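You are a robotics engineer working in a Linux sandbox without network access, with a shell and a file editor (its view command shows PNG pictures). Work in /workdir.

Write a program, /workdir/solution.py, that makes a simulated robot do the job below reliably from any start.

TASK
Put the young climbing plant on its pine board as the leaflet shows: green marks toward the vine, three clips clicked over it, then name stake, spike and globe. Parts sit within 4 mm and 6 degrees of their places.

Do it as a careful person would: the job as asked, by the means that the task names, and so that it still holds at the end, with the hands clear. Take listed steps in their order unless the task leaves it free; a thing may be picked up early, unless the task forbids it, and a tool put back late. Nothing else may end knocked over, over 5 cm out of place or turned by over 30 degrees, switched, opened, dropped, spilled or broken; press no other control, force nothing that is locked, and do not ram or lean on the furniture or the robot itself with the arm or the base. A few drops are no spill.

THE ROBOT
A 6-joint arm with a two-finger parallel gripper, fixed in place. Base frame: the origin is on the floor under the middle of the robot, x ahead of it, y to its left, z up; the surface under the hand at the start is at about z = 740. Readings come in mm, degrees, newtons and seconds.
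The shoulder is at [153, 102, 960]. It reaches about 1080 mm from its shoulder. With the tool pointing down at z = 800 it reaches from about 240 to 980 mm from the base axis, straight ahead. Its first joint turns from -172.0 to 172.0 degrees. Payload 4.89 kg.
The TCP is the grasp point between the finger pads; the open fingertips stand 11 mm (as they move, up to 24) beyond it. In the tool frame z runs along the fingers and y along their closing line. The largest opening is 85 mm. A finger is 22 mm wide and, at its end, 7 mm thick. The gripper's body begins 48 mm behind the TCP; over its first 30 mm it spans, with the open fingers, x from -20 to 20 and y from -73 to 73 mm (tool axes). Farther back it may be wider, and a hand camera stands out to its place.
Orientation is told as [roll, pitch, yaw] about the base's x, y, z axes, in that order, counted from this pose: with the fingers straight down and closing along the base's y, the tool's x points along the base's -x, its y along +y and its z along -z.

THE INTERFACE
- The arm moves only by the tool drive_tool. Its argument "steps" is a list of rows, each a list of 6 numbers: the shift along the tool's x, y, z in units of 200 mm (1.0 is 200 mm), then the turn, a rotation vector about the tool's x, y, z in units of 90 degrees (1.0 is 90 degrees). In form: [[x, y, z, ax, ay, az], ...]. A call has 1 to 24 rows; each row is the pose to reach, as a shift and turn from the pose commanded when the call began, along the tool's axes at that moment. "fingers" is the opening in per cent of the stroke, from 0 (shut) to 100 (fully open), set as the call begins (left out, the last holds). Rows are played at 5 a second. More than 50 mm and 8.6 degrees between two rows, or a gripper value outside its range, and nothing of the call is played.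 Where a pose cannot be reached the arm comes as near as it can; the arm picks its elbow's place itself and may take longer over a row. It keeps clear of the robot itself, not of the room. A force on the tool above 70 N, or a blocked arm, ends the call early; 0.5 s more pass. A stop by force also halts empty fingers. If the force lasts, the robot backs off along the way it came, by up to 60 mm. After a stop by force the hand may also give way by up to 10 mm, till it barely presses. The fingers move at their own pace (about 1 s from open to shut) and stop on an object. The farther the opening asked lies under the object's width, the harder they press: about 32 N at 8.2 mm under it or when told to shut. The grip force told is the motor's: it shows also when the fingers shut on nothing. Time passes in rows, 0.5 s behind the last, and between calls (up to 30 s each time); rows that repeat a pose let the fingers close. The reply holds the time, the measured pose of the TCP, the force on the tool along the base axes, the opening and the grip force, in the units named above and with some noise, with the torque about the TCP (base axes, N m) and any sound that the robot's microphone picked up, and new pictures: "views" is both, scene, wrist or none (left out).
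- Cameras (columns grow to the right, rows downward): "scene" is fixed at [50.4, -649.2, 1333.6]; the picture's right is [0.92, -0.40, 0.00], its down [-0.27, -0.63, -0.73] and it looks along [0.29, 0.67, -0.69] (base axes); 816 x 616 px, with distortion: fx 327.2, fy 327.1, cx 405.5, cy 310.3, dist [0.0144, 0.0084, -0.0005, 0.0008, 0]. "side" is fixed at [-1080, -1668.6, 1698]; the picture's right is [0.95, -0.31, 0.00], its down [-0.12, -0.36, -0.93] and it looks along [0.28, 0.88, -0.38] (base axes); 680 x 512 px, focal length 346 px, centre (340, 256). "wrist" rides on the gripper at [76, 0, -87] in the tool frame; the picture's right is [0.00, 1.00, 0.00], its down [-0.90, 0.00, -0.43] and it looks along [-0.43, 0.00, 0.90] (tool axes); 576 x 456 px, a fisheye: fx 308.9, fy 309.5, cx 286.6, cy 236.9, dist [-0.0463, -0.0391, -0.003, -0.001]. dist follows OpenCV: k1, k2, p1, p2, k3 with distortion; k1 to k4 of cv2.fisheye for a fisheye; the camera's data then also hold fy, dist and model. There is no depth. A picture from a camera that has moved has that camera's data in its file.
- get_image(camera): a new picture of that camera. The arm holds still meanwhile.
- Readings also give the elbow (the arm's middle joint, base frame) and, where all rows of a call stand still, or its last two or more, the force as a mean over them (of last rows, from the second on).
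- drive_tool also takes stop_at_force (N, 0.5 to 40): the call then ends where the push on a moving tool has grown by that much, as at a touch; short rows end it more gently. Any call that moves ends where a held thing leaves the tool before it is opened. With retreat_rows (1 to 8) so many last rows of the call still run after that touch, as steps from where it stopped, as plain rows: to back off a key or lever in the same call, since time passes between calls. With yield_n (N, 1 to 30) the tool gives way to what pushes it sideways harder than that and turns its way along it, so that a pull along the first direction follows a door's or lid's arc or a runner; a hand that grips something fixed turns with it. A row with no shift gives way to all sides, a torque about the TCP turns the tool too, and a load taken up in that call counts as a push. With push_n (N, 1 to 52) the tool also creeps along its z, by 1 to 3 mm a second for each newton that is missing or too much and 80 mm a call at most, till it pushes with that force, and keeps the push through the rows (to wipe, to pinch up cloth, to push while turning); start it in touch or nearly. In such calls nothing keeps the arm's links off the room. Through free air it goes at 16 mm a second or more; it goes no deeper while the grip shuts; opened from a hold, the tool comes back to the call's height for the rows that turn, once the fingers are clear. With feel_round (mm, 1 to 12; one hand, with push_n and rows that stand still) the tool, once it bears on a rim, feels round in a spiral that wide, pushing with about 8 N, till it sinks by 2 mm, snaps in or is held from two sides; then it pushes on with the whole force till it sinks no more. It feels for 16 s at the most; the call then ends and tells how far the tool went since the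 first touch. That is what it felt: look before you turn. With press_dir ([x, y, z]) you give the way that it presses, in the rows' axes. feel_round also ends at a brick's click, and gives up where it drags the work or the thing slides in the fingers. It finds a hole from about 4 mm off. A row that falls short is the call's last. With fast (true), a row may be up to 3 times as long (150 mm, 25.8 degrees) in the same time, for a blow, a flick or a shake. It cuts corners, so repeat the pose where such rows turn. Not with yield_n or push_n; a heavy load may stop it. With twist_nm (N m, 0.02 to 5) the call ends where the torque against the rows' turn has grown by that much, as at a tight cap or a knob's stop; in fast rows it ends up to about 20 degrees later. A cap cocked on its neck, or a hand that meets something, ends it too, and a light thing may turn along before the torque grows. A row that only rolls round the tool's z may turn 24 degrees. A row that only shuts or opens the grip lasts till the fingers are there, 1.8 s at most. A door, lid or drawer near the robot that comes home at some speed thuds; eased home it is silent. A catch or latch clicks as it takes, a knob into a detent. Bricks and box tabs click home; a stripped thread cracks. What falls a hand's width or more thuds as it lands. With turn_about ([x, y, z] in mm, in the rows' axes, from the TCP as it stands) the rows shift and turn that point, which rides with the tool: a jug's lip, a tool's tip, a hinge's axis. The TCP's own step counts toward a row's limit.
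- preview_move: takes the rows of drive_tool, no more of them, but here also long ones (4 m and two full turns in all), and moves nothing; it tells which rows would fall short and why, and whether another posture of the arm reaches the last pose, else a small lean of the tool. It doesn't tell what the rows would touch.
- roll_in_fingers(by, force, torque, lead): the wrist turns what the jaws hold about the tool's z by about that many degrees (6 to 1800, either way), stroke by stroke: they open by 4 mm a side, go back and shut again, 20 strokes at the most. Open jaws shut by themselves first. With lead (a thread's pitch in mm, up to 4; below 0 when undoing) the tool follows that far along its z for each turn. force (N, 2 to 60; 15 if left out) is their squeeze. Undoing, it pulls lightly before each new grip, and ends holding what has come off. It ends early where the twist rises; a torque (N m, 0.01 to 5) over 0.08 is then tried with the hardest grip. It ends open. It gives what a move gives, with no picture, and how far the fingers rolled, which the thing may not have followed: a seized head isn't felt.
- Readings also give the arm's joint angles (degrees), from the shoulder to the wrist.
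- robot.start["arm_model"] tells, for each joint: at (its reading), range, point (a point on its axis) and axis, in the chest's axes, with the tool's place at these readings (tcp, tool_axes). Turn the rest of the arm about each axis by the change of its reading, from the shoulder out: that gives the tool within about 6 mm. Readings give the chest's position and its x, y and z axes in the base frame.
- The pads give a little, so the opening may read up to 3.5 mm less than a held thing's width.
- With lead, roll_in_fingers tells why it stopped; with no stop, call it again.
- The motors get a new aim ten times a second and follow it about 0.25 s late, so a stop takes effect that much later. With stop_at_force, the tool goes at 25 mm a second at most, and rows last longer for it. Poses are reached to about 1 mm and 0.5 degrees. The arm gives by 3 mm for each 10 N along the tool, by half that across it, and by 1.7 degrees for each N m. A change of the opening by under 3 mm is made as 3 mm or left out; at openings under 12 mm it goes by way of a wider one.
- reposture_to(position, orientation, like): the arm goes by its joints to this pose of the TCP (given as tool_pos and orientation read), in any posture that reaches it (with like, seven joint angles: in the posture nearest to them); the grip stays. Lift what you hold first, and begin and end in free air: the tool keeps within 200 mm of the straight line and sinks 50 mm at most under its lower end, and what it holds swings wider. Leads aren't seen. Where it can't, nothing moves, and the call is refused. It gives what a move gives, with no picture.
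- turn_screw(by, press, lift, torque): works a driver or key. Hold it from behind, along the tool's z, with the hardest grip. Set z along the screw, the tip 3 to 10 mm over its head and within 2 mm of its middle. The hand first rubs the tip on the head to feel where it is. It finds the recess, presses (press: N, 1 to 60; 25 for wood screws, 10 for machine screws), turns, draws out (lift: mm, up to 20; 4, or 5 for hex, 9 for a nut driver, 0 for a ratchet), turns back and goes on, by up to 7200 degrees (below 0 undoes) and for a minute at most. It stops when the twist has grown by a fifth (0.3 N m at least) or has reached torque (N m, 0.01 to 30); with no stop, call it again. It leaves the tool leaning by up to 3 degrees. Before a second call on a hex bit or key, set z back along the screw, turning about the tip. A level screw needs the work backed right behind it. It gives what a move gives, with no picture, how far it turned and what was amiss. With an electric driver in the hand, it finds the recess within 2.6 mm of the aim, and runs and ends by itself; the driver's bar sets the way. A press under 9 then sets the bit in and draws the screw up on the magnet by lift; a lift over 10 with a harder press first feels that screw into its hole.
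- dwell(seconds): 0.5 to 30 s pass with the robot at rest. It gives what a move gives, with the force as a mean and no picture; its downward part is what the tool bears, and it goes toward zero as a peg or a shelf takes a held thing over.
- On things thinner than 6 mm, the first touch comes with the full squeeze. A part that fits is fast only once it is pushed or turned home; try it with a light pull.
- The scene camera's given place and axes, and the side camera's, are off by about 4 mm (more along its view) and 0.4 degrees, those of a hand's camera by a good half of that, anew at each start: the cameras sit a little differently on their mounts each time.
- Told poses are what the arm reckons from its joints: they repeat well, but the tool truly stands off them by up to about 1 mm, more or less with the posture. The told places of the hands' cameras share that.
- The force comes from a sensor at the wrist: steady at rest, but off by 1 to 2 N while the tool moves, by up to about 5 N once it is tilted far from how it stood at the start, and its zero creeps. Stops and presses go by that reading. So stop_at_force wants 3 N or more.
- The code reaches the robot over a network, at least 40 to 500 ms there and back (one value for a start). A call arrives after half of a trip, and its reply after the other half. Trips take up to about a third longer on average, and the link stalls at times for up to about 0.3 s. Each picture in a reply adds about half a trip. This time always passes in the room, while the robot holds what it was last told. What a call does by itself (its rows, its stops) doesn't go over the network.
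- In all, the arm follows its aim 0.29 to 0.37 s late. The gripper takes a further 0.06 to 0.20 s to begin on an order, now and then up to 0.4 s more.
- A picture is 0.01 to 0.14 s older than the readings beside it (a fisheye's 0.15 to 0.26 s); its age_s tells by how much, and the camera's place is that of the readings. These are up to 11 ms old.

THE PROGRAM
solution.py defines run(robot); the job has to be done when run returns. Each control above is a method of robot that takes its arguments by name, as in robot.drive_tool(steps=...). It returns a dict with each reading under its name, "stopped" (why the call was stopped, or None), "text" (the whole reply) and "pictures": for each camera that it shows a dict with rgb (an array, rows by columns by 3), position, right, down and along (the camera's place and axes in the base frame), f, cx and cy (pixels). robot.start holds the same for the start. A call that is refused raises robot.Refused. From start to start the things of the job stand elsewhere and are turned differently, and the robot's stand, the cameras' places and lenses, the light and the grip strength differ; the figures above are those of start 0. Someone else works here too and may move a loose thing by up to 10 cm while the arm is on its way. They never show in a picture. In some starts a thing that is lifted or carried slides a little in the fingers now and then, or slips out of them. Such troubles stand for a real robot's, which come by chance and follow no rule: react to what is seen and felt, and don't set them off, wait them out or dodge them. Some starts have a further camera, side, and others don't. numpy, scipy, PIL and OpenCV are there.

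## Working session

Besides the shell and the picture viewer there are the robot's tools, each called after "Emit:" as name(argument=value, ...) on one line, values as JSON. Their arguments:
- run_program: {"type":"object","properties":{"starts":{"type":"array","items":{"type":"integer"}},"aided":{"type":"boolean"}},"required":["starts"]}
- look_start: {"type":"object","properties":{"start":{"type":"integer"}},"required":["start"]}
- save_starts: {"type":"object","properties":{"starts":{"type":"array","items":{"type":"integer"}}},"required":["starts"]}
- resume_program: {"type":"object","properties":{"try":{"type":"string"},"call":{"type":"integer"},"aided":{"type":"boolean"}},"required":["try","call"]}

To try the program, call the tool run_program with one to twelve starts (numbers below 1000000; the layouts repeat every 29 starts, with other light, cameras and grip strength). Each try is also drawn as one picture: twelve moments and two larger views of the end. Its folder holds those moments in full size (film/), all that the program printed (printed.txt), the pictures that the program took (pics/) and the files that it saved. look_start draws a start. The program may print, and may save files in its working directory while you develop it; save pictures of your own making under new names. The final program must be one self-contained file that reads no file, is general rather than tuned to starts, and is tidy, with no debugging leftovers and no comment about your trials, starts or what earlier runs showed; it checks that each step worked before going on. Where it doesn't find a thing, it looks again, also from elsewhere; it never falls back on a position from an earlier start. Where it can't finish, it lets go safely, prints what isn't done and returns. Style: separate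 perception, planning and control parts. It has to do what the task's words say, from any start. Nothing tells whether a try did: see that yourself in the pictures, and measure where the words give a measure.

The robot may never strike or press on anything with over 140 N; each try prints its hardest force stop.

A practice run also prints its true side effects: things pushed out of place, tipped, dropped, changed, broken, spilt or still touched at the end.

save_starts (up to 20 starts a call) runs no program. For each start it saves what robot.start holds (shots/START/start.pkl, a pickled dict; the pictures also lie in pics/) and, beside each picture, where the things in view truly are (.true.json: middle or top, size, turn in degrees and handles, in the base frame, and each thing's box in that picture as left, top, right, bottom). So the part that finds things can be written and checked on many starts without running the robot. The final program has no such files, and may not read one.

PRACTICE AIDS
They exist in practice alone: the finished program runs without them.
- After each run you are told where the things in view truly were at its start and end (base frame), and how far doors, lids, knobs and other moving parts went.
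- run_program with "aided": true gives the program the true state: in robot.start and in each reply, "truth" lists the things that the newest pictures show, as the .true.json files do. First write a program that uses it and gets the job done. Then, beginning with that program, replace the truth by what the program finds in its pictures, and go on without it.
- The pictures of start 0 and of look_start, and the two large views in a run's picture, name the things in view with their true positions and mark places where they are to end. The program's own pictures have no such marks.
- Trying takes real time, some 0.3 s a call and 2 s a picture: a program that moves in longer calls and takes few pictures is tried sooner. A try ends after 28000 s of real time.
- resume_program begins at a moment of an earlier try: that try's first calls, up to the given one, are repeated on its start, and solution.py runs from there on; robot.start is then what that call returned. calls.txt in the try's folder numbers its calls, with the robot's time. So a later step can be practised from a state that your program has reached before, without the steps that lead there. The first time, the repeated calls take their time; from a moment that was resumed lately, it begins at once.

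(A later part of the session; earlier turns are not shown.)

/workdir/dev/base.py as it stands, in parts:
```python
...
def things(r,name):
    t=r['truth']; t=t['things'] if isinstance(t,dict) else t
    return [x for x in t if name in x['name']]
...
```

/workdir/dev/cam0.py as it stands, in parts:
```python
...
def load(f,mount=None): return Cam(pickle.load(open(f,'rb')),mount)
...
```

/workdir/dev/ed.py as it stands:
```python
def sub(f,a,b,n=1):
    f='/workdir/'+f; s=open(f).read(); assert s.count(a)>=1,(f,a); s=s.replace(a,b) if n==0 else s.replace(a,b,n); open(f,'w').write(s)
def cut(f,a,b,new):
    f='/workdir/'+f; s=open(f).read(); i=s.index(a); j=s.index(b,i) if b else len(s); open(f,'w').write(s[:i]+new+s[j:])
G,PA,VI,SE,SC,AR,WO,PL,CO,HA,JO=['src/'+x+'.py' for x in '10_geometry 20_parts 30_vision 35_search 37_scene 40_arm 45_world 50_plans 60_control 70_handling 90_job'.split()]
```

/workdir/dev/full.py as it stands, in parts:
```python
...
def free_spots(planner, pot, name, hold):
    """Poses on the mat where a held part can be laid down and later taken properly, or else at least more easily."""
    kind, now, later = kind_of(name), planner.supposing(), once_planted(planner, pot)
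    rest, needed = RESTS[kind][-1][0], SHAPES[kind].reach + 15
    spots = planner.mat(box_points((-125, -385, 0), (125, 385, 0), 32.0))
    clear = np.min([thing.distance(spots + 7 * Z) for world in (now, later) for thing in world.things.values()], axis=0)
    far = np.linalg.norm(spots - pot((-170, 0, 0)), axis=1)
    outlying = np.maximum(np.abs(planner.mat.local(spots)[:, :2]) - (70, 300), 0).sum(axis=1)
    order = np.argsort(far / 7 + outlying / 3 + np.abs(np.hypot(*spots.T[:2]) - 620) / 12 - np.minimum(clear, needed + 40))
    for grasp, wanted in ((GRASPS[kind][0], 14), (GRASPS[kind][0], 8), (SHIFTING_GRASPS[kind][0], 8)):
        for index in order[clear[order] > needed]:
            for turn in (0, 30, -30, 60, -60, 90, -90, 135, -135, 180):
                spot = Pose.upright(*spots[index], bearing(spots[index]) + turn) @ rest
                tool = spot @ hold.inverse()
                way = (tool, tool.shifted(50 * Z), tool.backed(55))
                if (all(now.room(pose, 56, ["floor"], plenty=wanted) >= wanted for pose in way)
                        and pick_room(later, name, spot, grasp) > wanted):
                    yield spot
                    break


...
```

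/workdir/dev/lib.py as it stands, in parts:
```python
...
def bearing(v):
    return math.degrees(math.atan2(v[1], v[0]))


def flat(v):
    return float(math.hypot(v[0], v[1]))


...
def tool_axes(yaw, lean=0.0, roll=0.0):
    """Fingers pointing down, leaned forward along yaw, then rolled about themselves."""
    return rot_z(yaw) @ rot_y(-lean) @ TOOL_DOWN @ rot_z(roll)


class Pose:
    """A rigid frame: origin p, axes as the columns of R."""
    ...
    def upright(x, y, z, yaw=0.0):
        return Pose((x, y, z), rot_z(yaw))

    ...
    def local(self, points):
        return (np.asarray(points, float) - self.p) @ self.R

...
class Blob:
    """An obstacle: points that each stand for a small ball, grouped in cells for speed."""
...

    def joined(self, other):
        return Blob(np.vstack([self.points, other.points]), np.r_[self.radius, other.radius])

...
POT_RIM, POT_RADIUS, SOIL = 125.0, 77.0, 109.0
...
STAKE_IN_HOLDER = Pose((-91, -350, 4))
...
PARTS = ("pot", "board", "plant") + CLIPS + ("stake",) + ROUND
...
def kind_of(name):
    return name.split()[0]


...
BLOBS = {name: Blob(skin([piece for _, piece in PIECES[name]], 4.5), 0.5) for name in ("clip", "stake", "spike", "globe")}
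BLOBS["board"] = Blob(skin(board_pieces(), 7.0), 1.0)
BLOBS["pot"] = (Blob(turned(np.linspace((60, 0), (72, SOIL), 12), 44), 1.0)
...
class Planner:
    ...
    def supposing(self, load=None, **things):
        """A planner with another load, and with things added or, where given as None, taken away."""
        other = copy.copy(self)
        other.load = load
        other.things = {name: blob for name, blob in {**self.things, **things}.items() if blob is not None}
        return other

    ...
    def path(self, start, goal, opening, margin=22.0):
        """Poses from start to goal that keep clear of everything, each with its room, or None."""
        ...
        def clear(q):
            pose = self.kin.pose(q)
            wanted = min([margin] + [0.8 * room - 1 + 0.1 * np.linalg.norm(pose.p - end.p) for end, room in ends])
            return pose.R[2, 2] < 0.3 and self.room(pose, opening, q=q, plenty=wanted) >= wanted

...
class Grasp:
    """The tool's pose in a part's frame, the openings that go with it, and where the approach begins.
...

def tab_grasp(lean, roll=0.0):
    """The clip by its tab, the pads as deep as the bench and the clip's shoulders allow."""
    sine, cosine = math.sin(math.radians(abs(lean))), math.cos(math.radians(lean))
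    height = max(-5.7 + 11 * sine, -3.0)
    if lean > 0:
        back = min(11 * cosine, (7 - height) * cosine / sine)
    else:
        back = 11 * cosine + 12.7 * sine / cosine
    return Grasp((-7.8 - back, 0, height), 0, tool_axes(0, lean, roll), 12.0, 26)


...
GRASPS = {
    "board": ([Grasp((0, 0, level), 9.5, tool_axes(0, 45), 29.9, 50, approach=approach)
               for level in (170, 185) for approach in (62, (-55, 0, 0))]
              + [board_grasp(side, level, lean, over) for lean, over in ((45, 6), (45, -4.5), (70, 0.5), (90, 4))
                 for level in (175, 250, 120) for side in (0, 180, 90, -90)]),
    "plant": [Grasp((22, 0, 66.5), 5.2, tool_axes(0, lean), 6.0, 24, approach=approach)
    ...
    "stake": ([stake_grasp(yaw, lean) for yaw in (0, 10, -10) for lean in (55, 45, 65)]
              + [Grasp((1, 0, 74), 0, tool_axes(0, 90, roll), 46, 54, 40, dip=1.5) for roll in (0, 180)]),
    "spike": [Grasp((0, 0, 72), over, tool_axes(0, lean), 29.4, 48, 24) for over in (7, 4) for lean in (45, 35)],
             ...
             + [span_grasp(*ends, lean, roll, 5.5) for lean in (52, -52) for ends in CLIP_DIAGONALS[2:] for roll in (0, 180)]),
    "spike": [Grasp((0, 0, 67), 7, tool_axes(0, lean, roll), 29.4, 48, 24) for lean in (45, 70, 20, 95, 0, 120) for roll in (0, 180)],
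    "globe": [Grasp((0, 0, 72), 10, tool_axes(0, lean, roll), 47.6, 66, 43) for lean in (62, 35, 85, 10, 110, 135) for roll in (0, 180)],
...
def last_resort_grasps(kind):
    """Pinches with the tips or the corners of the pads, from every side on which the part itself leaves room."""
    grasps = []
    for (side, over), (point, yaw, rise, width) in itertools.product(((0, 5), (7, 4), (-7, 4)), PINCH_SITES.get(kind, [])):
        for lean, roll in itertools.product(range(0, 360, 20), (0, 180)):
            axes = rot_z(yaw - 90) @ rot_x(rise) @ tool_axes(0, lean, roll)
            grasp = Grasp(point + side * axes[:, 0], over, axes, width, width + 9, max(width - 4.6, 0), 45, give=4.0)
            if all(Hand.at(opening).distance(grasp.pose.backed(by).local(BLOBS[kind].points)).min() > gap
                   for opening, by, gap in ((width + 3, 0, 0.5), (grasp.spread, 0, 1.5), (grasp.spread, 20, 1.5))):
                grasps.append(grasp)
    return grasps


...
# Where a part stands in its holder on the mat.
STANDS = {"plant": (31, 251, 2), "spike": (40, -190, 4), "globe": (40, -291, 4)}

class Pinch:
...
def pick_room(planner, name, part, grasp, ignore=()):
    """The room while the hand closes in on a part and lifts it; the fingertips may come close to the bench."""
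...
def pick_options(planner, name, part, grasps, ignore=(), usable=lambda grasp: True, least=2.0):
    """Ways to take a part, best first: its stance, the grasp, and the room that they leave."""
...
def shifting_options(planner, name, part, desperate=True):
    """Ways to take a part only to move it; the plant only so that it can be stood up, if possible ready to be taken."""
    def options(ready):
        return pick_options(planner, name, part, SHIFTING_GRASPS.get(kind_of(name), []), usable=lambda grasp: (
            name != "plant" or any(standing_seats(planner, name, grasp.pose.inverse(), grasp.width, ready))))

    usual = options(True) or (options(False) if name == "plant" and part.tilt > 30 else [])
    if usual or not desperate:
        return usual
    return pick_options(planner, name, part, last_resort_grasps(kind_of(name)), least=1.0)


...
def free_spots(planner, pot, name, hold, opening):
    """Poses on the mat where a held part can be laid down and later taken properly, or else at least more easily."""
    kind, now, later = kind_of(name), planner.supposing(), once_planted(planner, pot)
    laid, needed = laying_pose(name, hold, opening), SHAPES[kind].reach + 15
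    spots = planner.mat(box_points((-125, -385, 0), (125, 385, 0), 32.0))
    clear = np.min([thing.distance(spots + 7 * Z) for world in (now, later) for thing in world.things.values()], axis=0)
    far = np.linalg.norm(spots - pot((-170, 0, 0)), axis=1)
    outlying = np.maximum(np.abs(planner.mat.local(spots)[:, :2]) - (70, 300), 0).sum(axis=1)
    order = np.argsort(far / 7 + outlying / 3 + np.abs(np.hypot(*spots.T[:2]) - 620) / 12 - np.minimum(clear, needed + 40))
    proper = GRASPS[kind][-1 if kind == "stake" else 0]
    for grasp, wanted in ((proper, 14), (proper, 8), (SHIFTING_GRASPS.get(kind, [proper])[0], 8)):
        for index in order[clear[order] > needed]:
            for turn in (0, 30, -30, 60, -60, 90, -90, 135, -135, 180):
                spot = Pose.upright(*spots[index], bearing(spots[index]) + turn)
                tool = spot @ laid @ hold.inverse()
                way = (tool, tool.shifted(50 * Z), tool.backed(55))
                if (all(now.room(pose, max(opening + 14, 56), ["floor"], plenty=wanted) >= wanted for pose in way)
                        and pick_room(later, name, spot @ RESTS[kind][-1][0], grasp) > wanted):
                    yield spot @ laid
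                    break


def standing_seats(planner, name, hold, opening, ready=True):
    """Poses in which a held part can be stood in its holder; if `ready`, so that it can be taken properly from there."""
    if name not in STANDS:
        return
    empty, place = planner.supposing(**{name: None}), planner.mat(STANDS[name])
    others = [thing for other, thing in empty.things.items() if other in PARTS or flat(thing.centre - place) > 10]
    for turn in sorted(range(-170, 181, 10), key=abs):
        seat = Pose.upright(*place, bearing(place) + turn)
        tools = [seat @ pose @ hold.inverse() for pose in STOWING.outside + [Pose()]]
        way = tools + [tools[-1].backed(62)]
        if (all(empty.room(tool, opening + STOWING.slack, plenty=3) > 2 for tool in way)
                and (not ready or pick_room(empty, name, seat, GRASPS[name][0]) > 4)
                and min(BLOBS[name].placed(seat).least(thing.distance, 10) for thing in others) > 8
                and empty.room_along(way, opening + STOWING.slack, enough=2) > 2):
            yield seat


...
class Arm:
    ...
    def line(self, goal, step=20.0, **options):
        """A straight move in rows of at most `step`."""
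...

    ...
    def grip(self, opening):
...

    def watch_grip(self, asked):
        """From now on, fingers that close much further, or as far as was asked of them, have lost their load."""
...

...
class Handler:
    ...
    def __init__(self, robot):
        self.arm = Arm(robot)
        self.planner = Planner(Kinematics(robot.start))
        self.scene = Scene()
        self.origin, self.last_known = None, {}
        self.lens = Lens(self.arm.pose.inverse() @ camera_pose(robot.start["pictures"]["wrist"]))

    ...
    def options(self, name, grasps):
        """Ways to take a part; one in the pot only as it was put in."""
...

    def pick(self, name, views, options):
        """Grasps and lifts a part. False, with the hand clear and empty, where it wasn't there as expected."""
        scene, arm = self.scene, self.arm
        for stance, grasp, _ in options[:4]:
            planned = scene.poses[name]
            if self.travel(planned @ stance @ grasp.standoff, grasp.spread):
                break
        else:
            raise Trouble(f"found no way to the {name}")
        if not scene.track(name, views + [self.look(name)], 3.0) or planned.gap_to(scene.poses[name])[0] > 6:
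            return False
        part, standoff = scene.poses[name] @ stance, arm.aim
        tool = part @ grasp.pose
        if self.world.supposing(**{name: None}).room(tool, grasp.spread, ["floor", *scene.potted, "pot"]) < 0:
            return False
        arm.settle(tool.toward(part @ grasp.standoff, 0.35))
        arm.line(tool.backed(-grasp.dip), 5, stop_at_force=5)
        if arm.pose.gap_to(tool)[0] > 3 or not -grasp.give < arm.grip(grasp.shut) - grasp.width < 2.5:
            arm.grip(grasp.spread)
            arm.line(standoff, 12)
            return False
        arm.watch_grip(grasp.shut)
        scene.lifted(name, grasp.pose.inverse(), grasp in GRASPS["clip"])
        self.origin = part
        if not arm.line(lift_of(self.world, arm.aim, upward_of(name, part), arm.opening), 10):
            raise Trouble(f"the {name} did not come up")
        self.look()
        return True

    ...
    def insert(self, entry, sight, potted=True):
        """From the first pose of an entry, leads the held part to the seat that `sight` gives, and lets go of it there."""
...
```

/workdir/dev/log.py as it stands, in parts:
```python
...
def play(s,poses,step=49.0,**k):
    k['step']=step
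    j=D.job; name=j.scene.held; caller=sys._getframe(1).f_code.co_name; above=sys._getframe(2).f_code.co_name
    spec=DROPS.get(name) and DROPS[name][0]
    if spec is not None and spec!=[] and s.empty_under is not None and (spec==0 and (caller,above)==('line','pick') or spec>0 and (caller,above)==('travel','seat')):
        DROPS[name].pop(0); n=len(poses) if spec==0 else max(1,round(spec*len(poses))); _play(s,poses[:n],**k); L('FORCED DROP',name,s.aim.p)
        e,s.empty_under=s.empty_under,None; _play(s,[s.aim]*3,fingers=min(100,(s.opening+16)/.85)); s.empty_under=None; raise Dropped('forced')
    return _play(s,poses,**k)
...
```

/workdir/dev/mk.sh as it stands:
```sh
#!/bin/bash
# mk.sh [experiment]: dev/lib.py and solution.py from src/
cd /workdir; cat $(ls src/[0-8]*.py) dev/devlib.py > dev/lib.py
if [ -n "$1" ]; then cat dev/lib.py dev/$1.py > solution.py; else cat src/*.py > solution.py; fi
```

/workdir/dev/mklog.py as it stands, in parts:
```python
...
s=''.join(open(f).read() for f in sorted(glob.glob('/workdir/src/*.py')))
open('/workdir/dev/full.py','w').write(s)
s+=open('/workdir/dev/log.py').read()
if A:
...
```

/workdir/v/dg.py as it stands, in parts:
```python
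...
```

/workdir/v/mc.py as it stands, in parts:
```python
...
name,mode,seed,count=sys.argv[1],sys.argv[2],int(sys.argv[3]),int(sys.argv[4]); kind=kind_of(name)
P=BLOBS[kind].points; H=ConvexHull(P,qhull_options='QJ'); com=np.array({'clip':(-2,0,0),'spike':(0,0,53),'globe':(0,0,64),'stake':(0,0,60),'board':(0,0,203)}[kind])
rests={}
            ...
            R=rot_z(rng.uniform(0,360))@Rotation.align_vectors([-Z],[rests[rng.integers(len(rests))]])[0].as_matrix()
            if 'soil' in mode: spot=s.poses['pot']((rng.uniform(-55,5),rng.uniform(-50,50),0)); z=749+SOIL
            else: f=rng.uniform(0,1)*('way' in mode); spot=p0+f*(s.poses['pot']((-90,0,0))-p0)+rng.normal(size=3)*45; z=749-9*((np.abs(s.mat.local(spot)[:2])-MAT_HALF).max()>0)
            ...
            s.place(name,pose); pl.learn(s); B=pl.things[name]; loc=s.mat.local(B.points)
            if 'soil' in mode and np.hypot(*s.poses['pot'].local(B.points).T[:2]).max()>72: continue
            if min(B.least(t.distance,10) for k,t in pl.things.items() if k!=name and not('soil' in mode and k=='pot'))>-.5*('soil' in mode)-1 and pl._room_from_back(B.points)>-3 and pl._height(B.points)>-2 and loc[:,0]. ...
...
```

```bash
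cd /workdir && python3 -c "
import json
print([t for t in json.load(open('shots/0/pics/000_scene.true.json'))['things'] if 'name' in t['name']])"; sed -i "s/H=ConvexHull(P,qhull_options='QJ')/P=np.vstack([c for _,c in PIECES[kind]]); H=ConvexHull(P)/" v/mc.py; python3 v/dg.py stake 0 1 5 7 11 12 20 25 28 34; python3 v/dg.py 'clip 2' 0 3 7 8 9 13 16 20 28 29 31; python3 v/dg.py spike 0 1 3
```

```text
[{'name': 'white name stake', 'centre': [435.0, -627.0, 797.0], 'size': [46.0, 2.0, 88.0], 'yaw': -91.0, 'tilt': 3, 'foot_top_z': [753.0, 841.0], 'box': [624, 464, 666, 505]}]
0 2 [-167. -323.   -1.] yaw -44
    148 -4 down -0.98 az 130| base:-4 self:-4 |  | 
    165 -4 down -0.98 az 130| base:-4 self:-4 |  | 
1 4 [-130. -379.    1.] yaw 14
    148 -2 down -0.98 az -160| base:-2 self:-2 |  | holder 2:7
    165 -2 down -0.98 az -160| base:-2 self:-2 |  | holder 2:7
5 5 [  29. -370.   -1.] yaw 96
    148 -4 down -0.98 az -90| base:-4 self:-4 |  | 
    165 -4 down -0.98 az -90| base:-4 self:-4 |  | 
7 8 [ -24. -326.   -1.] yaw -104
    151 -4 down -0.98 az -98| base:-4 self:-4 |  | globe:9
    162 -4 down -0.98 az -98| base:-4 self:-4 |  | globe:9
11 10 [-150. -383.   -1.] yaw -1
    151 -4 down -0.98 az -7| base:-4 self:-4 holder 2:-5 |  | holder 2:6
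    162 -4 down -0.98 az -7| base:-4 self:-4 holder 2:-5 |  | holder 2:6
12 11 [ -12. -356.   -1.] yaw -88
    45 -9 down -0.87 az -88| base:-10 self:-10 globe:-11 | globe:-8 | spike:0 globe:-9
    44 -9 down -0.87 az -88| base:-10 self:-10 globe:-11 | spike:13 globe:-8 | spike:6 globe:-9
20 13 [  42. -394.   -1.] yaw -151
25 16 [ -85. -372.   -1.] yaw -157
    151 -4 down -0.98 az -151| base:-4 self:-4 |  | 
    162 -4 down -0.98 az -151| base:-4 self:-4 |  | 
28 17 [ -76. -289.   -1.] yaw 76
    174 -4 down -0.98 az -110| base:-5 self:-5 |  | 
    190 -4 down -0.98 az -110| base:-5 self:-5 |  | 
34 20 [-132. -300.   -1.] yaw -11
    153 -4 down -0.87 az -17| base:-5 self:-5 |  | holder 2:7
    160 -4 down -0.87 az -17| base:-5 self:-5 |  | holder 2:7
0 2 [  1.  34. 117.] yaw 93
    386 -5 down -0.77 az 3| pot:-7 plant:-4 | pot:15 | pot:11 plant:1 clip 1:11
    715 -5 down -0.77 az 3| pot:-7 plant:-4 | pot:15 | pot:11 plant:1 clip 1:11
3 6 [-12.  44. 131.] yaw 57
    335 3 down -0.84 az 57| plant:1 |  | plant:4
    338 3 down -0.79 az 23| plant:1 |  | plant:6 clip 1:10
7 8 [-20. -46. 117.] yaw 159
    774 -1 down -0.94 az -21| pot:1 board:12 plant:-3 |  | board:12 plant:12
    445 -1 down -0.94 az -21| pot:1 plant:-3 |  | 
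8 1 [-40. -25. 131.] yaw 101
    617 -0 down -0.55 az -79| plant:3 clip 1:-2 | plant:6 | plant:-0 clip 1:6
    288 -0 down -0.55 az -79| plant:3 clip 1:-2 | plant:6 | plant:-0 clip 1:6
9 1 [-22.  32. 130.] yaw 110
    300 -6 down -0.55 az -70| pot:-4 plant:-7 | plant:-1 | plant:-6
    628 -6 down -0.55 az -70| pot:-4 plant:-7 | plant:-1 | plant:-6
13 10 [-48.  17. 119.] yaw 44
    876 -0 down -0.94 az -18| pot:-2 plant:11 |  | 
    548 -0 down -0.94 az -18| pot:-2 board:13 plant:11 |  | board:13 plant:8
16 11 [-37.  37. 117.] yaw 17
    498 -3 down -0.77 az -18| pot:-5 plant:1 |  | plant:-1
    827 -3 down -0.77 az -18| pot:-5 plant:1 |  | plant:-1
20 3 [-24.  23. 116.] yaw -56
    945 2 down -0.94 az 6| pot:0 plant:2 clip 1:10 | plant:13 | plant:6 clip 1:8
    943 1 down -0.77 az 6| pot:0 plant:1 |  | plant:8 clip 1:11
28 18 [-41.   7. 128.] yaw 68
    499 -4 down -0.83 az 5| pot:-6 plant:11 clip 1:8 |  | clip 1:2
    828 -4 down -0.83 az 5| pot:-6 plant:13 clip 1:8 |  | clip 1:2
29 19 [-12.  20. 118.] yaw -79
    458 -1 down -0.94 az 11| pot:2 plant:-2 |  | 
    614 -2 down -0.77 az -18| pot:-3 plant:-3 |  | plant:-1
31 20 [-27. -24. 131.] yaw 130
    288 2 down -0.55 az -50| plant:14 clip 1:1 |  | clip 1:4
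    617 2 down -0.55 az -50| plant:14 clip 1:1 |  | clip 1:4
0 5 [ 185. -115.    3.] yaw -84
    64 -1 down -0.92 az 62| base:-3 self:-3 | plant:12 | plant:10
    119 -1 down -0.92 az 62| base:-3 self:-3 |  | plant:10
1 1 [  23. -170.   12.] yaw -113
    64 -4 down -0.70 az 9| base:-5 self:-5 |  | holder 4:15
    119 -4 down -0.70 az 9| base:-5 self:-5 |  | holder 4:15
3 18 [  27. -201.   12.] yaw 59
    109 -3 down -0.90 az 23| base:-3 self:-3 |  | holder 4:3
    163 -3 down -0.90 az 23| base:-3 self:-3 |  | holder 4:3
```

```bash
cd /workdir/dev && cat > /tmp/e.py <<'E'
from ed import *
sub(PA,'''BLOBS["board"] = Blob(''','''BLOBS["stake"] = Blob(BLOBS["stake"].points * (0, 1, 1), 1.0)
BLOBS["board"] = Blob(''')
sub(PL,"width, width + 9, max(","width, width + 7, max(")
sub(PL,'''              + [Grasp((1, 0, 74), 0, tool_axes(0, 90, roll), 46, 54, 40, dip=1.5) for roll in (0, 180)]),''','''              + [flat_stake_grasp(74, 90, roll) for roll in (0, 180)]),''')
sub(PL,'''def tab_grasp(''','''def flat_stake_grasp(level, lean, roll):
    """The lying stake by the edges of its plate or its post, the foremost edge or corner of the pads on the bench."""
    width, axes = 46.0 if level > 60 else 12.0, tool_axes(0, lean, roll)
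    return Grasp((1, 0, level) - 11 * np.sign(round(axes[0, 0], 3)) * axes[:, 0], 0, axes, width, width + 8, width - 6, dip=1.5)


def tab_grasp(''')
sub(PL,'''    "spike": [Grasp((0, 0, 67), 7''','''    "stake": [flat_stake_grasp(level, lean, roll) for roll in (0, 180) for level, lean in ((47, 90), (72, 70), (77, 110), (25, 90), (50, 70), (54, 110))],
    "spike": [Grasp((0, 0, 67), 7''')
sub(PL,'''SHIFTING_GRASPS.get(kind, [proper])[0]''','''SHIFTING_GRASPS[kind][0]''')
sub(PL,'''"globe": (40, -291, 4)}''','''"globe": (40, -291, 4), "stake": STAKE_IN_HOLDER.p}''')
sub(PL,'''    for turn in sorted(range(-170, 181, 10), key=abs):
        seat = Pose.upright(*place, bearing(place) + turn)
''','''    yaws = np.add(planner.mat.yaw, (0, 180)) if name == "stake" else np.add(bearing(place), sorted(range(-170, 181, 10), key=abs))
    for yaw in yaws:
        seat = Pose.upright(*place, yaw)
''')
sub(PL,"(not ready or pick_room(empty, name, seat, GRASPS[name][0]) > 4)","(not ready or name == \"stake\" or pick_room(empty, name, seat, GRASPS[name][0]) > 4)")
E
PYTHONPATH=. python3 /tmp/e.py; cd ..; dev/mk.sh
(timeout 280 python3 v/mc.py stake near 0 3; timeout 280 python3 v/mc.py 'clip 2' side,way 0 2) > v/o1.txt 2>&1 & (timeout 280 python3 v/mc.py 'clip 2' way 0 4;  timeout 280 python3 v/mc.py 'clip 2' soil 0 3) > v/o2.txt 2>&1; wait; cat v/o1.txt v/o2.txt
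```

```text
11 NONE[-102. -382.]; 3 NONE[ -60. -357.]; 3 NONE[-118. -361.]; 13 NONE[ -61. -370.]; 13 NONE[ -21. -332.]; 16 NONE[-112. -360.]; 18 NONE[ -72. -358.]; 20 NONE[ -50. -339.]; stake near {'s': 25, 'n': 22, 'list': 0, 'o': 5, 'N': 8}
[[-0.5  -0.87 -0.  ]
 [-0.   -1.    0.  ]
 [ 0.    1.    0.  ]
 [-0.5   0.87  0.  ]]
7 NONE[ 46. -77.]; 9 NONE[43. 16.]; 18 NONE[  68. -170.]; clip 2 side,way {'r': 29, 'list': 0, 's': 7, 'N': 3, 'o': 1}
[[ 0.  0. -1.]
 [ 0.  0.  1.]]
8 NONE[33.  5.]; 1 NONE[  25. -154.]; 3 NONE[ 5. -6.]; 3 NONE[ -64. -354.]; 9 NONE[ -2. -72.]; 15 NONE[ 61. -16.]; 15 NONE[32. 13.]; 16 NONE[ 54. -34.]; 18 NONE[  74. -133.]; 19 NONE[  40. -125.]; clip 2 way {'n': 26, 's': 41, 'list': 0, 'r': 1, 'N': 10, 'o': 2}
[[ 0.  0. -1.]
 [ 0.  0.  1.]]
2 NONE[ 3. 32.]; 2 NONE[ -4. -44.]; 2 NONE[-1.  4.]; 4 NONE[ 3. 47.]; 4 NONE[ 0. 44.]; 5 NONE[-30.  38.]; 5 NONE[-16. -42.]; 6 NONE[-35. -33.]; 6 NONE[-14. -32.]; 7 NONE[-28.  28.]; 7 NONE[-23.  27.]; 7 NONE[-27. -28.]; 8 NONE[  1. -48.]; 8 NONE[-20. -46.]; 1 NONE[-22.  33.]; 1 NONE[  1. -11.]; 10 NONE[ -4. -33.]; 10 NONE[ -3. -48.]; 10 NONE[-48.  17.]; 11 NONE[ -0. -37.]; 11 NONE[ 5. 30.]; 11 NONE[-37.  37.]; 12 NONE[ 1. 41.]; 12 NONE[ -2. -24.]; 12 NONE[-10. -34.]; 3 NONE[-26.  26.]; 9 NONE[-31.  36.]; 9 NONE[-10.  40.]; 9 NONE[-23. -33.]; 13 NONE[ -8. -43.]; 13 NONE[-24.  32.]; 14 NONE[  2. -44.]; 15 NONE[-48.  22.]; 15 NONE[-34.  30.]; 16 NONE[ -6. -35.]; 16 NONE[ 2. 36.]; 16 NONE[ 2. 46.]; 17 NONE[-11. -21.]; 17 NONE[-48. -12.]; 17 NONE[-5. 38.]; 18 NONE[-23.  29.]; 19 NONE[-37. -32.]; 20 NONE[-43.   5.]; 20 NONE[-12.  24.]; clip 2 soil {'N': 44, 'list': 0, 'r': 12, 'n': 2, 's': 2}
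```

```bash
cd /workdir && python3 - <<'E'
import sys; sys.path.insert(0,'dev')
from ed import *
sub('v/mc.py',"rng.uniform(-50,50),0)); z=749+SOIL","rng.normal()*22,0)); z=749+SOIL+3*(flat(s.poses['pot'].local(spot)+(16,0,0))<36)")
sub('v/mc.py',"rng.uniform(-55,5)","rng.uniform(-55,-5)")
sub('v/mc.py',"            if 'soil' in mode and np.hypot","            if 'soil' not in mode and flat(spot-s.poses['pot'].p)<62: continue\n            if 'soil' in mode and np.hypot")
E
timeout 280 python3 v/mc.py 'clip 2' soil 0 2; python3 v/dg.py 'clip 2' 0 1 2 3 4 5 6 7 8 9 10 11 | grep -v '^    .*xxx' | awk 'NR%3!=0'
```

```text
[[ 0.  0. -1.]
 [ 0.  0.  1.]]
5 NONE[ -6. -22.]; 6 NONE[-25.  35.]; 7 NONE[-22.  40.]; 8 NONE[-21.  33.]; 1 NONE[-34.  38.]; 3 NONE[ -8. -17.]; 13 NONE[-43. -30.]; 14 NONE[-9. 31.]; 16 NONE[-5. -5.]; 17 NONE[-11. -44.]; 20 NONE[-37.  29.]; 20 NONE[-15. -24.]; clip 2 soil {'r': 6, 'n': 3, 'list': 0, 's': 19, 'N': 12}
0 5 [ -6. -22. 120.] yaw -131
    452 1 down -0.77 az -41| pot:-0 plant:-1 clip 1:14 |  | plant:14 clip 1:1
1 6 [-25.  35. 120.] yaw 36
    285 1 down -0.94 az 36| pot:-1 plant:-0 |  | 
2 7 [-22.  40. 118.] yaw 6
    299 -2 down -0.77 az 6| pot:-4 plant:-1 clip 1:14 |  | plant:-1 clip 1:2
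3 8 [-21.  33. 120.] yaw -75
    453 -1 down -0.94 az 15| pot:-2 plant:-0 |  | 
4 1 [-34.  38. 116.] yaw -101
    719 -2 down -0.94 az -11| pot:5 plant:-3 clip 1:11 | plant:2 | plant:-2 clip 1:8
5 3 [ -8. -17. 119.] yaw -68
    283 1 down -0.94 az -6| pot:5 board:10 plant:1 clip 1:2 | clip 1:10 | board:11 plant:5 clip 1:1
6 13 [-43. -30. 117.] yaw 122
    440 -1 down -0.94 az -58| pot:-0 plant:-2 | plant:10 | plant:11 clip 1:12
7 14 [ -9.  31. 120.] yaw 168
    378 2 down -0.94 az -12| pot:3 plant:0 |  | plant:13
8 16 [ -5.  -5. 120.] yaw 40
    165 2 down -0.77 az 4| pot:3 board:9 plant:1 |  | board:8 plant:3 clip 1:8
9 17 [-11. -44. 116.] yaw -52
    606 -3 down -0.50 az 10| pot:-3 plant:1 |  | plant:6 clip 1:9
10 20 [-37.  29. 116.] yaw -18
    757 2 down -0.94 az -18| pot:5 plant:1 clip 1:12 |  | plant:10 clip 1:10
11 20 [-15. -24. 119.] yaw -95
    611 -2 down -0.94 az -33| pot:-3 plant:-3 clip 1:1 | plant:10 clip 1:9 | plant:10 clip 1:-1
```

```bash
cd /workdir/dev && cat > /tmp/e.py <<'E'
from ed import *
sub(G,'''    def joined(self, other):''','''    def shrunk(self, by):
        other = copy.copy(self)
        other.radius = self.radius - by
        return other

    def joined(self, other):''')
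sub(PL,'''    return pick_options(planner, name, part, last_resort_grasps(kind_of(name)), least=1.0)
''','''    brushing = planner.supposing(**{other: thing.shrunk(4) for other, thing in planner.things.items() if other in ("pot", "plant")})
    grasps = last_resort_grasps(kind_of(name))
    return pick_options(planner, name, part, grasps, least=1.0) or pick_options(brushing, name, part, grasps, least=1.0)
''')
sub(HA,'''        self.origin, self.last_known = None, {}''','''        self.origin, self.last_known, self.missed = None, {}, []''')
sub(HA,"for stance, grasp, _ in options[:4]:","for stance, grasp, _ in sorted(options, key=lambda option: self.missed.count(option[1]) // 2)[:4]:")
sub(HA,'''            arm.grip(grasp.spread)
            arm.line(standoff, 12)
            return False
        arm.watch_grip(grasp.shut)''','''            self.missed.append(grasp)
            arm.grip(grasp.spread)
            arm.line(standoff, 12)
            return False
        self.missed.clear()
        arm.watch_grip(grasp.shut)''')
E
PYTHONPATH=. python3 /tmp/e.py; cd ..; dev/mk.sh
(timeout 280 python3 v/mc.py 'clip 2' way 0 4) > v/o1.txt 2>&1 & (timeout 280 python3 v/mc.py 'clip 2' soil 0 2) > v/o2.txt 2>&1; wait; cat v/o1.txt v/o2.txt; python3 v/dg.py stake 0 1 2 3 4 5 6 7| awk 'NR%3!=0'
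```

```text
[[ 0.  0. -1.]
 [ 0.  0.  1.]]
8 NONE[ 20. -57.]; 3 NONE[ -64. -354.]; 9 NONE[ -2. -72.]; 17 NONE[ 63. -63.]; clip 2 way {'n': 24, 's': 46, 'list': 0, 'r': 1, 'N': 4, 'o': 5}
[[ 0.  0. -1.]
 [ 0.  0.  1.]]
7 NONE[-22.  40.]; 1 NONE[-34.  38.]; 13 NONE[-43. -30.]; 17 NONE[-11. -44.]; 20 NONE[-15. -24.]; clip 2 soil {'r': 13, 'n': 3, 'list': 0, 's': 19, 'N': 5}
0 11 [-102. -382.    1.] yaw 163
    146 -2 down -0.98 az -17| base:-2 self:-2 |  | holder 2:9
1 3 [ -60. -357.    1.] yaw 94
    144 -2 down -0.87 az -92| base:-3 self:-3 holder 2:-4 |  | holder 2:8
2 3 [-118. -361.    1.] yaw 46
    146 -2 down -0.98 az -140| base:-2 self:-2 |  | holder 2:6
3 13 [ -61. -370.    1.] yaw -110
    175 -4 down -0.87 az -104| base:-4 self:-4 holder 2:-6 | spike:5 holder 2:14 | holder 2:5
4 13 [ -21. -332.    1.] yaw -11
    324 -2 down -0.87 az -17| base:-4 self:-4 | spike:9 | 
5 16 [-112. -360.    1.] yaw 83
    149 -2 down -0.98 az 77| base:-2 self:-2 |  | holder 2:5
6 18 [ -72. -358.    1.] yaw -109
    151 -2 down -0.87 az -115| base:-3 self:-3 | holder 2:13 | holder 2:9
7 20 [ -50. -339.    1.] yaw -19
    151 -2 down -0.87 az -25| base:-3 self:-3 |  | 
```

```bash
cd /workdir/dev && cat > /tmp/e.py <<'E'
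from ed import *
sub(PL,'''    "stake": [flat_stake_grasp(level, lean, roll) for roll in (0, 180) for level, lean in ((47, 90), (72, 70), (77, 110), (25, 90), (50, 70), (54, 110))],
''','''    "stake": ([flat_stake_grasp(level, lean, roll)
               for level, lean in ((47, 90), (72, 70), (77, 110), (25, 90), (50, 70), (54, 110)) for roll in (0, 180)]
              + [Grasp((1, side, 74), 0, tool_axes(0, 90, roll), 28, 36, 22, dip=1.5) for side in (19, -19) for roll in (90, -90)]),
''')
sub('dev/log.py',"    spec=DROPS.get(name) and DROPS[name][0]\n","""    spec=DROPS.get(name) and DROPS[name][0]
    if spec=='r': spec=DROPS[name][0]=float(np.random.default_rng(int(abs(s.robot.start['tool_pos'][0])*10)+PARTS.index(name)).choice([0,0,.2,.4,.6,.8,1]))
""")
E
PYTHONPATH=. python3 /tmp/e.py; cd ..; dev/mk.sh; python3 dev/mklog.py -x none "DROPS={'clip 1':[1.0],'clip 2':['r'],'stake':['r'],'spike':['r'],'globe':[0]}" "GOON=True"
```

```text
(no output)
```

Emit:
run_program(starts=[21,22,23,24], aided=true)

```text
start 21: the program ran to its end; ended at 1549 s after 712 calls; force stops 0; side effects: none; picture: runs/054_start21/film.png
truly, at the start (base frame, mm): filled nursery pot middle [828.0, -85.0, 811.0], turned -45.0 degrees; notched pine board middle [570.0, -45.0, 767.0], turned 45.0 degrees; young climbing plant middle [647.0, 88.0, 918.0], turned -45.0 degrees; white name stake middle [977.0, -430.0, 797.0], turned -45.0 degrees; clay watering spike middle [919.0, -228.0, 788.0], turned 32.0 degrees; blue watering globe middle [1004.0, -341.0, 797.0], turned 119.0 degrees; green vine clip middle [956.0, -123.0, 756.0], turned -144.0 degrees; green vine clip middle [932.0, -457.0, 756.0], turned -17.0 degrees; green vine clip middle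 [845.0, -243.0, 756.0], turned 144.0 degrees; staking kit board middle [796.0, -117.0, 761.0], turned -45.0 degrees
truly, at the end (base frame, mm): filled nursery pot middle [828.0, -85.0, 811.0], turned -10.0 degrees; notched pine board middle [833.0, -56.0, 979.0], turned -10.0 degrees; young climbing plant middle [826.0, -93.0, 980.0], turned -11.0 degrees; white name stake middle [888.0, -307.0, 766.0], turned -24.0 degrees; clay watering spike middle [850.0, -147.0, 898.0], turned 75.0 degrees; blue watering globe middle [1004.0, -341.0, 797.0], turned 119.0 degrees; green vine clip middle [831.0, -68.0, 994.0], turned 170.0 degrees; green vine clip middle [831.0, -68.0, 1064.0], turned -10.0 degrees; staking kit board middle [796.0, -117.0, 761.0], turned -45.0 degrees; staking leaflet middle [1119.0, 8.0, 873.0], turned -51.0 degrees
truly, parts that move: mailer right front ear turns from 90 (shut) to 0 (open) degrees: -0 at the start, -0 to -0 on the way, -0 at the end; mailer front wall turns from 90 (shut) to 0 (open) degrees: 0 at the start, 0 to 0 on the way, 0 at the end; mailer right inner wall turns from 90 (shut) to 0 (open) degrees: 0 at the start, 0 to 0 on the way, 0 at the end; mailer right outer wall turns from 90 (shut) to 0 (open) degrees: -0 at the start, -0 to -0 on the way, -0 at the end; mailer left front ear turns from 90 (shut) to 0 (open) degrees: -0 at the start, -0 to -0 on the way, -0 at the end; mailer left inner wall turns from 90 (shut) to 0 (open) degrees: 0 at the start, 0 to 0 on the way, 0 at the end; mailer left outer wall turns from 90 (shut) to 0 (open) degrees: -0 at the start, -0 to -0 on the way, -0 at the end
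^^^^^^^^^^^^^^^^^^^^^^^^^^^^^^^^^^
  File "solution.py", line 2702, in attempt
    try: _attempt(s,label,*a)
         ~~~~~~~~^^^^^^^^^^^^
  File "solution.py", line 2568, in attempt
    step(*names)
    ~~~~^^^^^^^^
  File "solution.py", line 2493, in seat
    self.take(name)
    ~~~~~~~~~^^^^^^
  File "solution.py", line 2320, in take
    seat = seat_of(name, self.scene.poses)
  File "solution.py", line 270, in seat_of
    seat = Pose(poses["spike"](GLOBE_IN_SPIKE.p) if name == "globe" else pot(SPIKE_IN_POT.p), pot.R)
                ~~~~~^^^^^^^^^
KeyError: 'spike'
[712 1549s] END cpu 269

start 22: the program ran to its end; ended at 1099 s after 567 calls; force stops 0; side effects: none; picture: runs/054_start22/film.png
truly, at the start (base frame, mm): filled nursery pot middle [600.0, -106.0, 811.0], turned 32.0 degrees; notched pine board middle [420.0, 142.0, 767.0], turned 1.0 degrees; young climbing plant middle [568.0, 184.0, 918.0], turned -89.0 degrees; white name stake middle [448.0, -418.0, 797.0], turned -89.0 degrees; clay watering spike middle [562.0, -284.0, 788.0], turned -175.0 degrees; blue watering globe middle [605.0, -417.0, 797.0], turned -125.0 degrees; green vine clip middle [666.0, -308.0, 756.0], turned -126.0 degrees; green vine clip middle [414.0, -161.0, 756.0], turned 98.0 degrees; green vine clip middle [478.0, -377.0, 756.0], turned -64.0 degrees
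truly, at the end (base frame, mm): filled nursery pot middle [630.0, -102.0, 811.0], turned -12.0 degrees; notched pine board middle [636.0, -73.0, 979.0], turned -12.0 degrees; young climbing plant middle [628.0, -109.0, 980.0], turned -11.0 degrees; white name stake middle [580.0, -227.0, 750.0], turned -108.0 degrees; clay watering spike middle [670.0, -139.0, 843.0], turned -160.0 degrees; blue watering globe middle [670.0, -139.0, 892.0], turned -24.0 degrees; green vine clip middle [633.0, -85.0, 994.0], turned 168.0 degrees; green vine clip middle [633.0, -85.0, 924.0], turned 168.0 degrees; green vine clip middle [633.0, -85.0, 1064.0], turned -12.0 degrees
at F [ 2.  -5.  -0.5] w 47.6 g 16.7 p [663.6, -148.6, 921.7] stopped in row 8: the force on the tool changed by as much as was aske
[564 1092s]  move grip<release<insert F [ 2.  -5.4 -1.2] w 56.4 g 0.1 p [663.5, -148.6, 921.7] 
[566 1094s] track pot ok 0.97/66 e[0.2 2.2 0.7] y0.2 t0/0 sits<seat
[566 1094s] track spike ok 0.97/38 e[ 0.4  1.4 -1.3] y0.0 t0/0 sits<seat
[566 1094s] track globe ok 0.89/113 e[ 2.2  3.1 -0.6] y0.0 t3/0 sits<seat
[566 1094s] SITS globe True [1.  2.6]
[567 1099s]  move rise<stand_clear F [-0.1 -1.1  0.5] w 56.4 g 0.0 p [592.3, -182.2, 1259.9] 
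[567 1099s] END cpu 120

start 23: the program ran to its end; ended at 1692 s after 1022 calls; force stops 0; side effects: cl globe is still touched; picture: runs/054_start23/film.png
truly, at the start (base frame, mm): filled nursery pot middle [732.0, 11.0, 811.0], turned -45.0 degrees; notched pine board middle [474.0, 49.0, 767.0], turned 45.0 degrees; young climbing plant middle [550.0, 182.0, 918.0], turned -45.0 degrees; white name stake middle [882.0, -334.0, 797.0], turned -45.0 degrees; clay watering spike middle [804.0, -83.0, 788.0], turned -58.0 degrees; blue watering globe middle [1016.0, -268.0, 797.0], turned -52.0 degrees; green vine clip middle [831.0, -234.0, 756.0], turned -68.0 degrees; green vine clip middle [630.0, -123.0, 756.0], turned -66.0 degrees; green vine clip middle [801.0, -316.0, 756.0], turned -116.0 degrees
truly, at the end (base frame, mm): filled nursery pot middle [730.0, 28.0, 811.0], turned 8.0 degrees; notched pine board middle [725.0, 57.0, 979.0], turned 8.0 degrees; young climbing plant middle [730.0, 19.0, 980.0], turned 8.0 degrees; white name stake middle [658.0, -104.0, 750.0], turned -68.0 degrees; clay watering spike middle [816.0, -43.0, 760.0], turned 136.0 degrees; blue watering globe middle [585.0, -125.0, 1237.0], turned -74.0 degrees; green vine clip middle [727.0, 44.0, 994.0], turned 8.0 degrees; green vine clip middle [727.0, 44.0, 1064.0], turned 8.0 degrees; green vine clip middle [727.0, 44.0, 924.0], turned -172.0 degrees
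 e[ 0.8 -0.  -1.1] y0.0 t0/3 d [-5.5  0.7 -0.4  0.6  6.8  2.5] insert<set_aside
[1016 1682s]  move line<insert<set_aside F [-1.1  2.2 -0.3] w 47.5 g 14.4 p [925.5, -198.9, 854.6] stopped in row 7: the force on the tool changed by as much as was aske
[1018 1683s] weigh globe 0.79/250 e[ 0.6  0.4 -1.5] y0.0 t0/3 d [-5.6  0.7 -0.4  0.7  6.9  2.5] insert<set_aside
[1020 1686s]  move line<insert<set_aside F [-1.6  1.6  0. ] w 47.5 g 13.8 p [916.4, -197.3, 854.7] stopped in row 7: the force on the tool changed by as much as was aske
Standing clear: the globe does not go in
[1022 1692s] END cpu 152

start 24: the program ran to its end; ended at 1400 s after 637 calls; force stops 0; side effects: none; picture: runs/054_start24/film.png
truly, at the start (base frame, mm): filled nursery pot middle [714.0, -43.0, 811.0], turned 140.0 degrees; notched pine board middle [433.0, -6.0, 767.0], turned 47.0 degrees; young climbing plant middle [506.0, 129.0, 918.0], turned -43.0 degrees; white name stake middle [852.0, -378.0, 797.0], turned -43.0 degrees; clay watering spike middle [782.0, -402.0, 788.0], turned -88.0 degrees; blue watering globe middle [862.0, -225.0, 797.0], turned -31.0 degrees; green vine clip middle [803.0, -141.0, 756.0], turned 19.0 degrees; green vine clip middle [876.0, -433.0, 756.0], turned 174.0 degrees; green vine clip middle [648.0, -268.0, 756.0], turned -67.0 degrees
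truly, at the end (base frame, mm): filled nursery pot middle [708.0, -38.0, 811.0], turned 26.0 degrees; notched pine board middle [695.0, -11.0, 979.0], turned 26.0 degrees; young climbing plant middle [712.0, -44.0, 980.0], turned 27.0 degrees; white name stake middle [733.0, -114.0, 766.0], turned 22.0 degrees; clay watering spike middle [763.0, -41.0, 856.0], turned -47.0 degrees; blue watering globe middle [862.0, -225.0, 797.0], turned -31.0 degrees; green vine clip middle [757.0, -66.0, 866.0], turned 172.0 degrees; green vine clip middle [700.0, -23.0, 1064.0], turned 26.0 degrees; green vine clip middle [700.0, -23.0, 924.0], turned 26.0 degrees; staking kit board middle [661.0, -70.0, 761.0], turned -43.0 degrees; staking leaflet middle [1060.0, 34.0, 873.0], turned -34.0 degrees
^^^^^^^^^^^^^^^^^^^^^^^^^^^^^^^^^^
  File "solution.py", line 2702, in attempt
    try: _attempt(s,label,*a)
         ~~~~~~~~^^^^^^^^^^^^
  File "solution.py", line 2568, in attempt
    step(*names)
    ~~~~^^^^^^^^
  File "solution.py", line 2493, in seat
    self.take(name)
    ~~~~~~~~~^^^^^^
  File "solution.py", line 2320, in take
    seat = seat_of(name, self.scene.poses)
  File "solution.py", line 270, in seat_of
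    seat = Pose(poses["spike"](GLOBE_IN_SPIKE.p) if name == "globe" else pot(SPIKE_IN_POT.p), pot.R)
                ~~~~~^^^^^^^^^
KeyError: 'spike'
[637 1399s] END cpu 254
```

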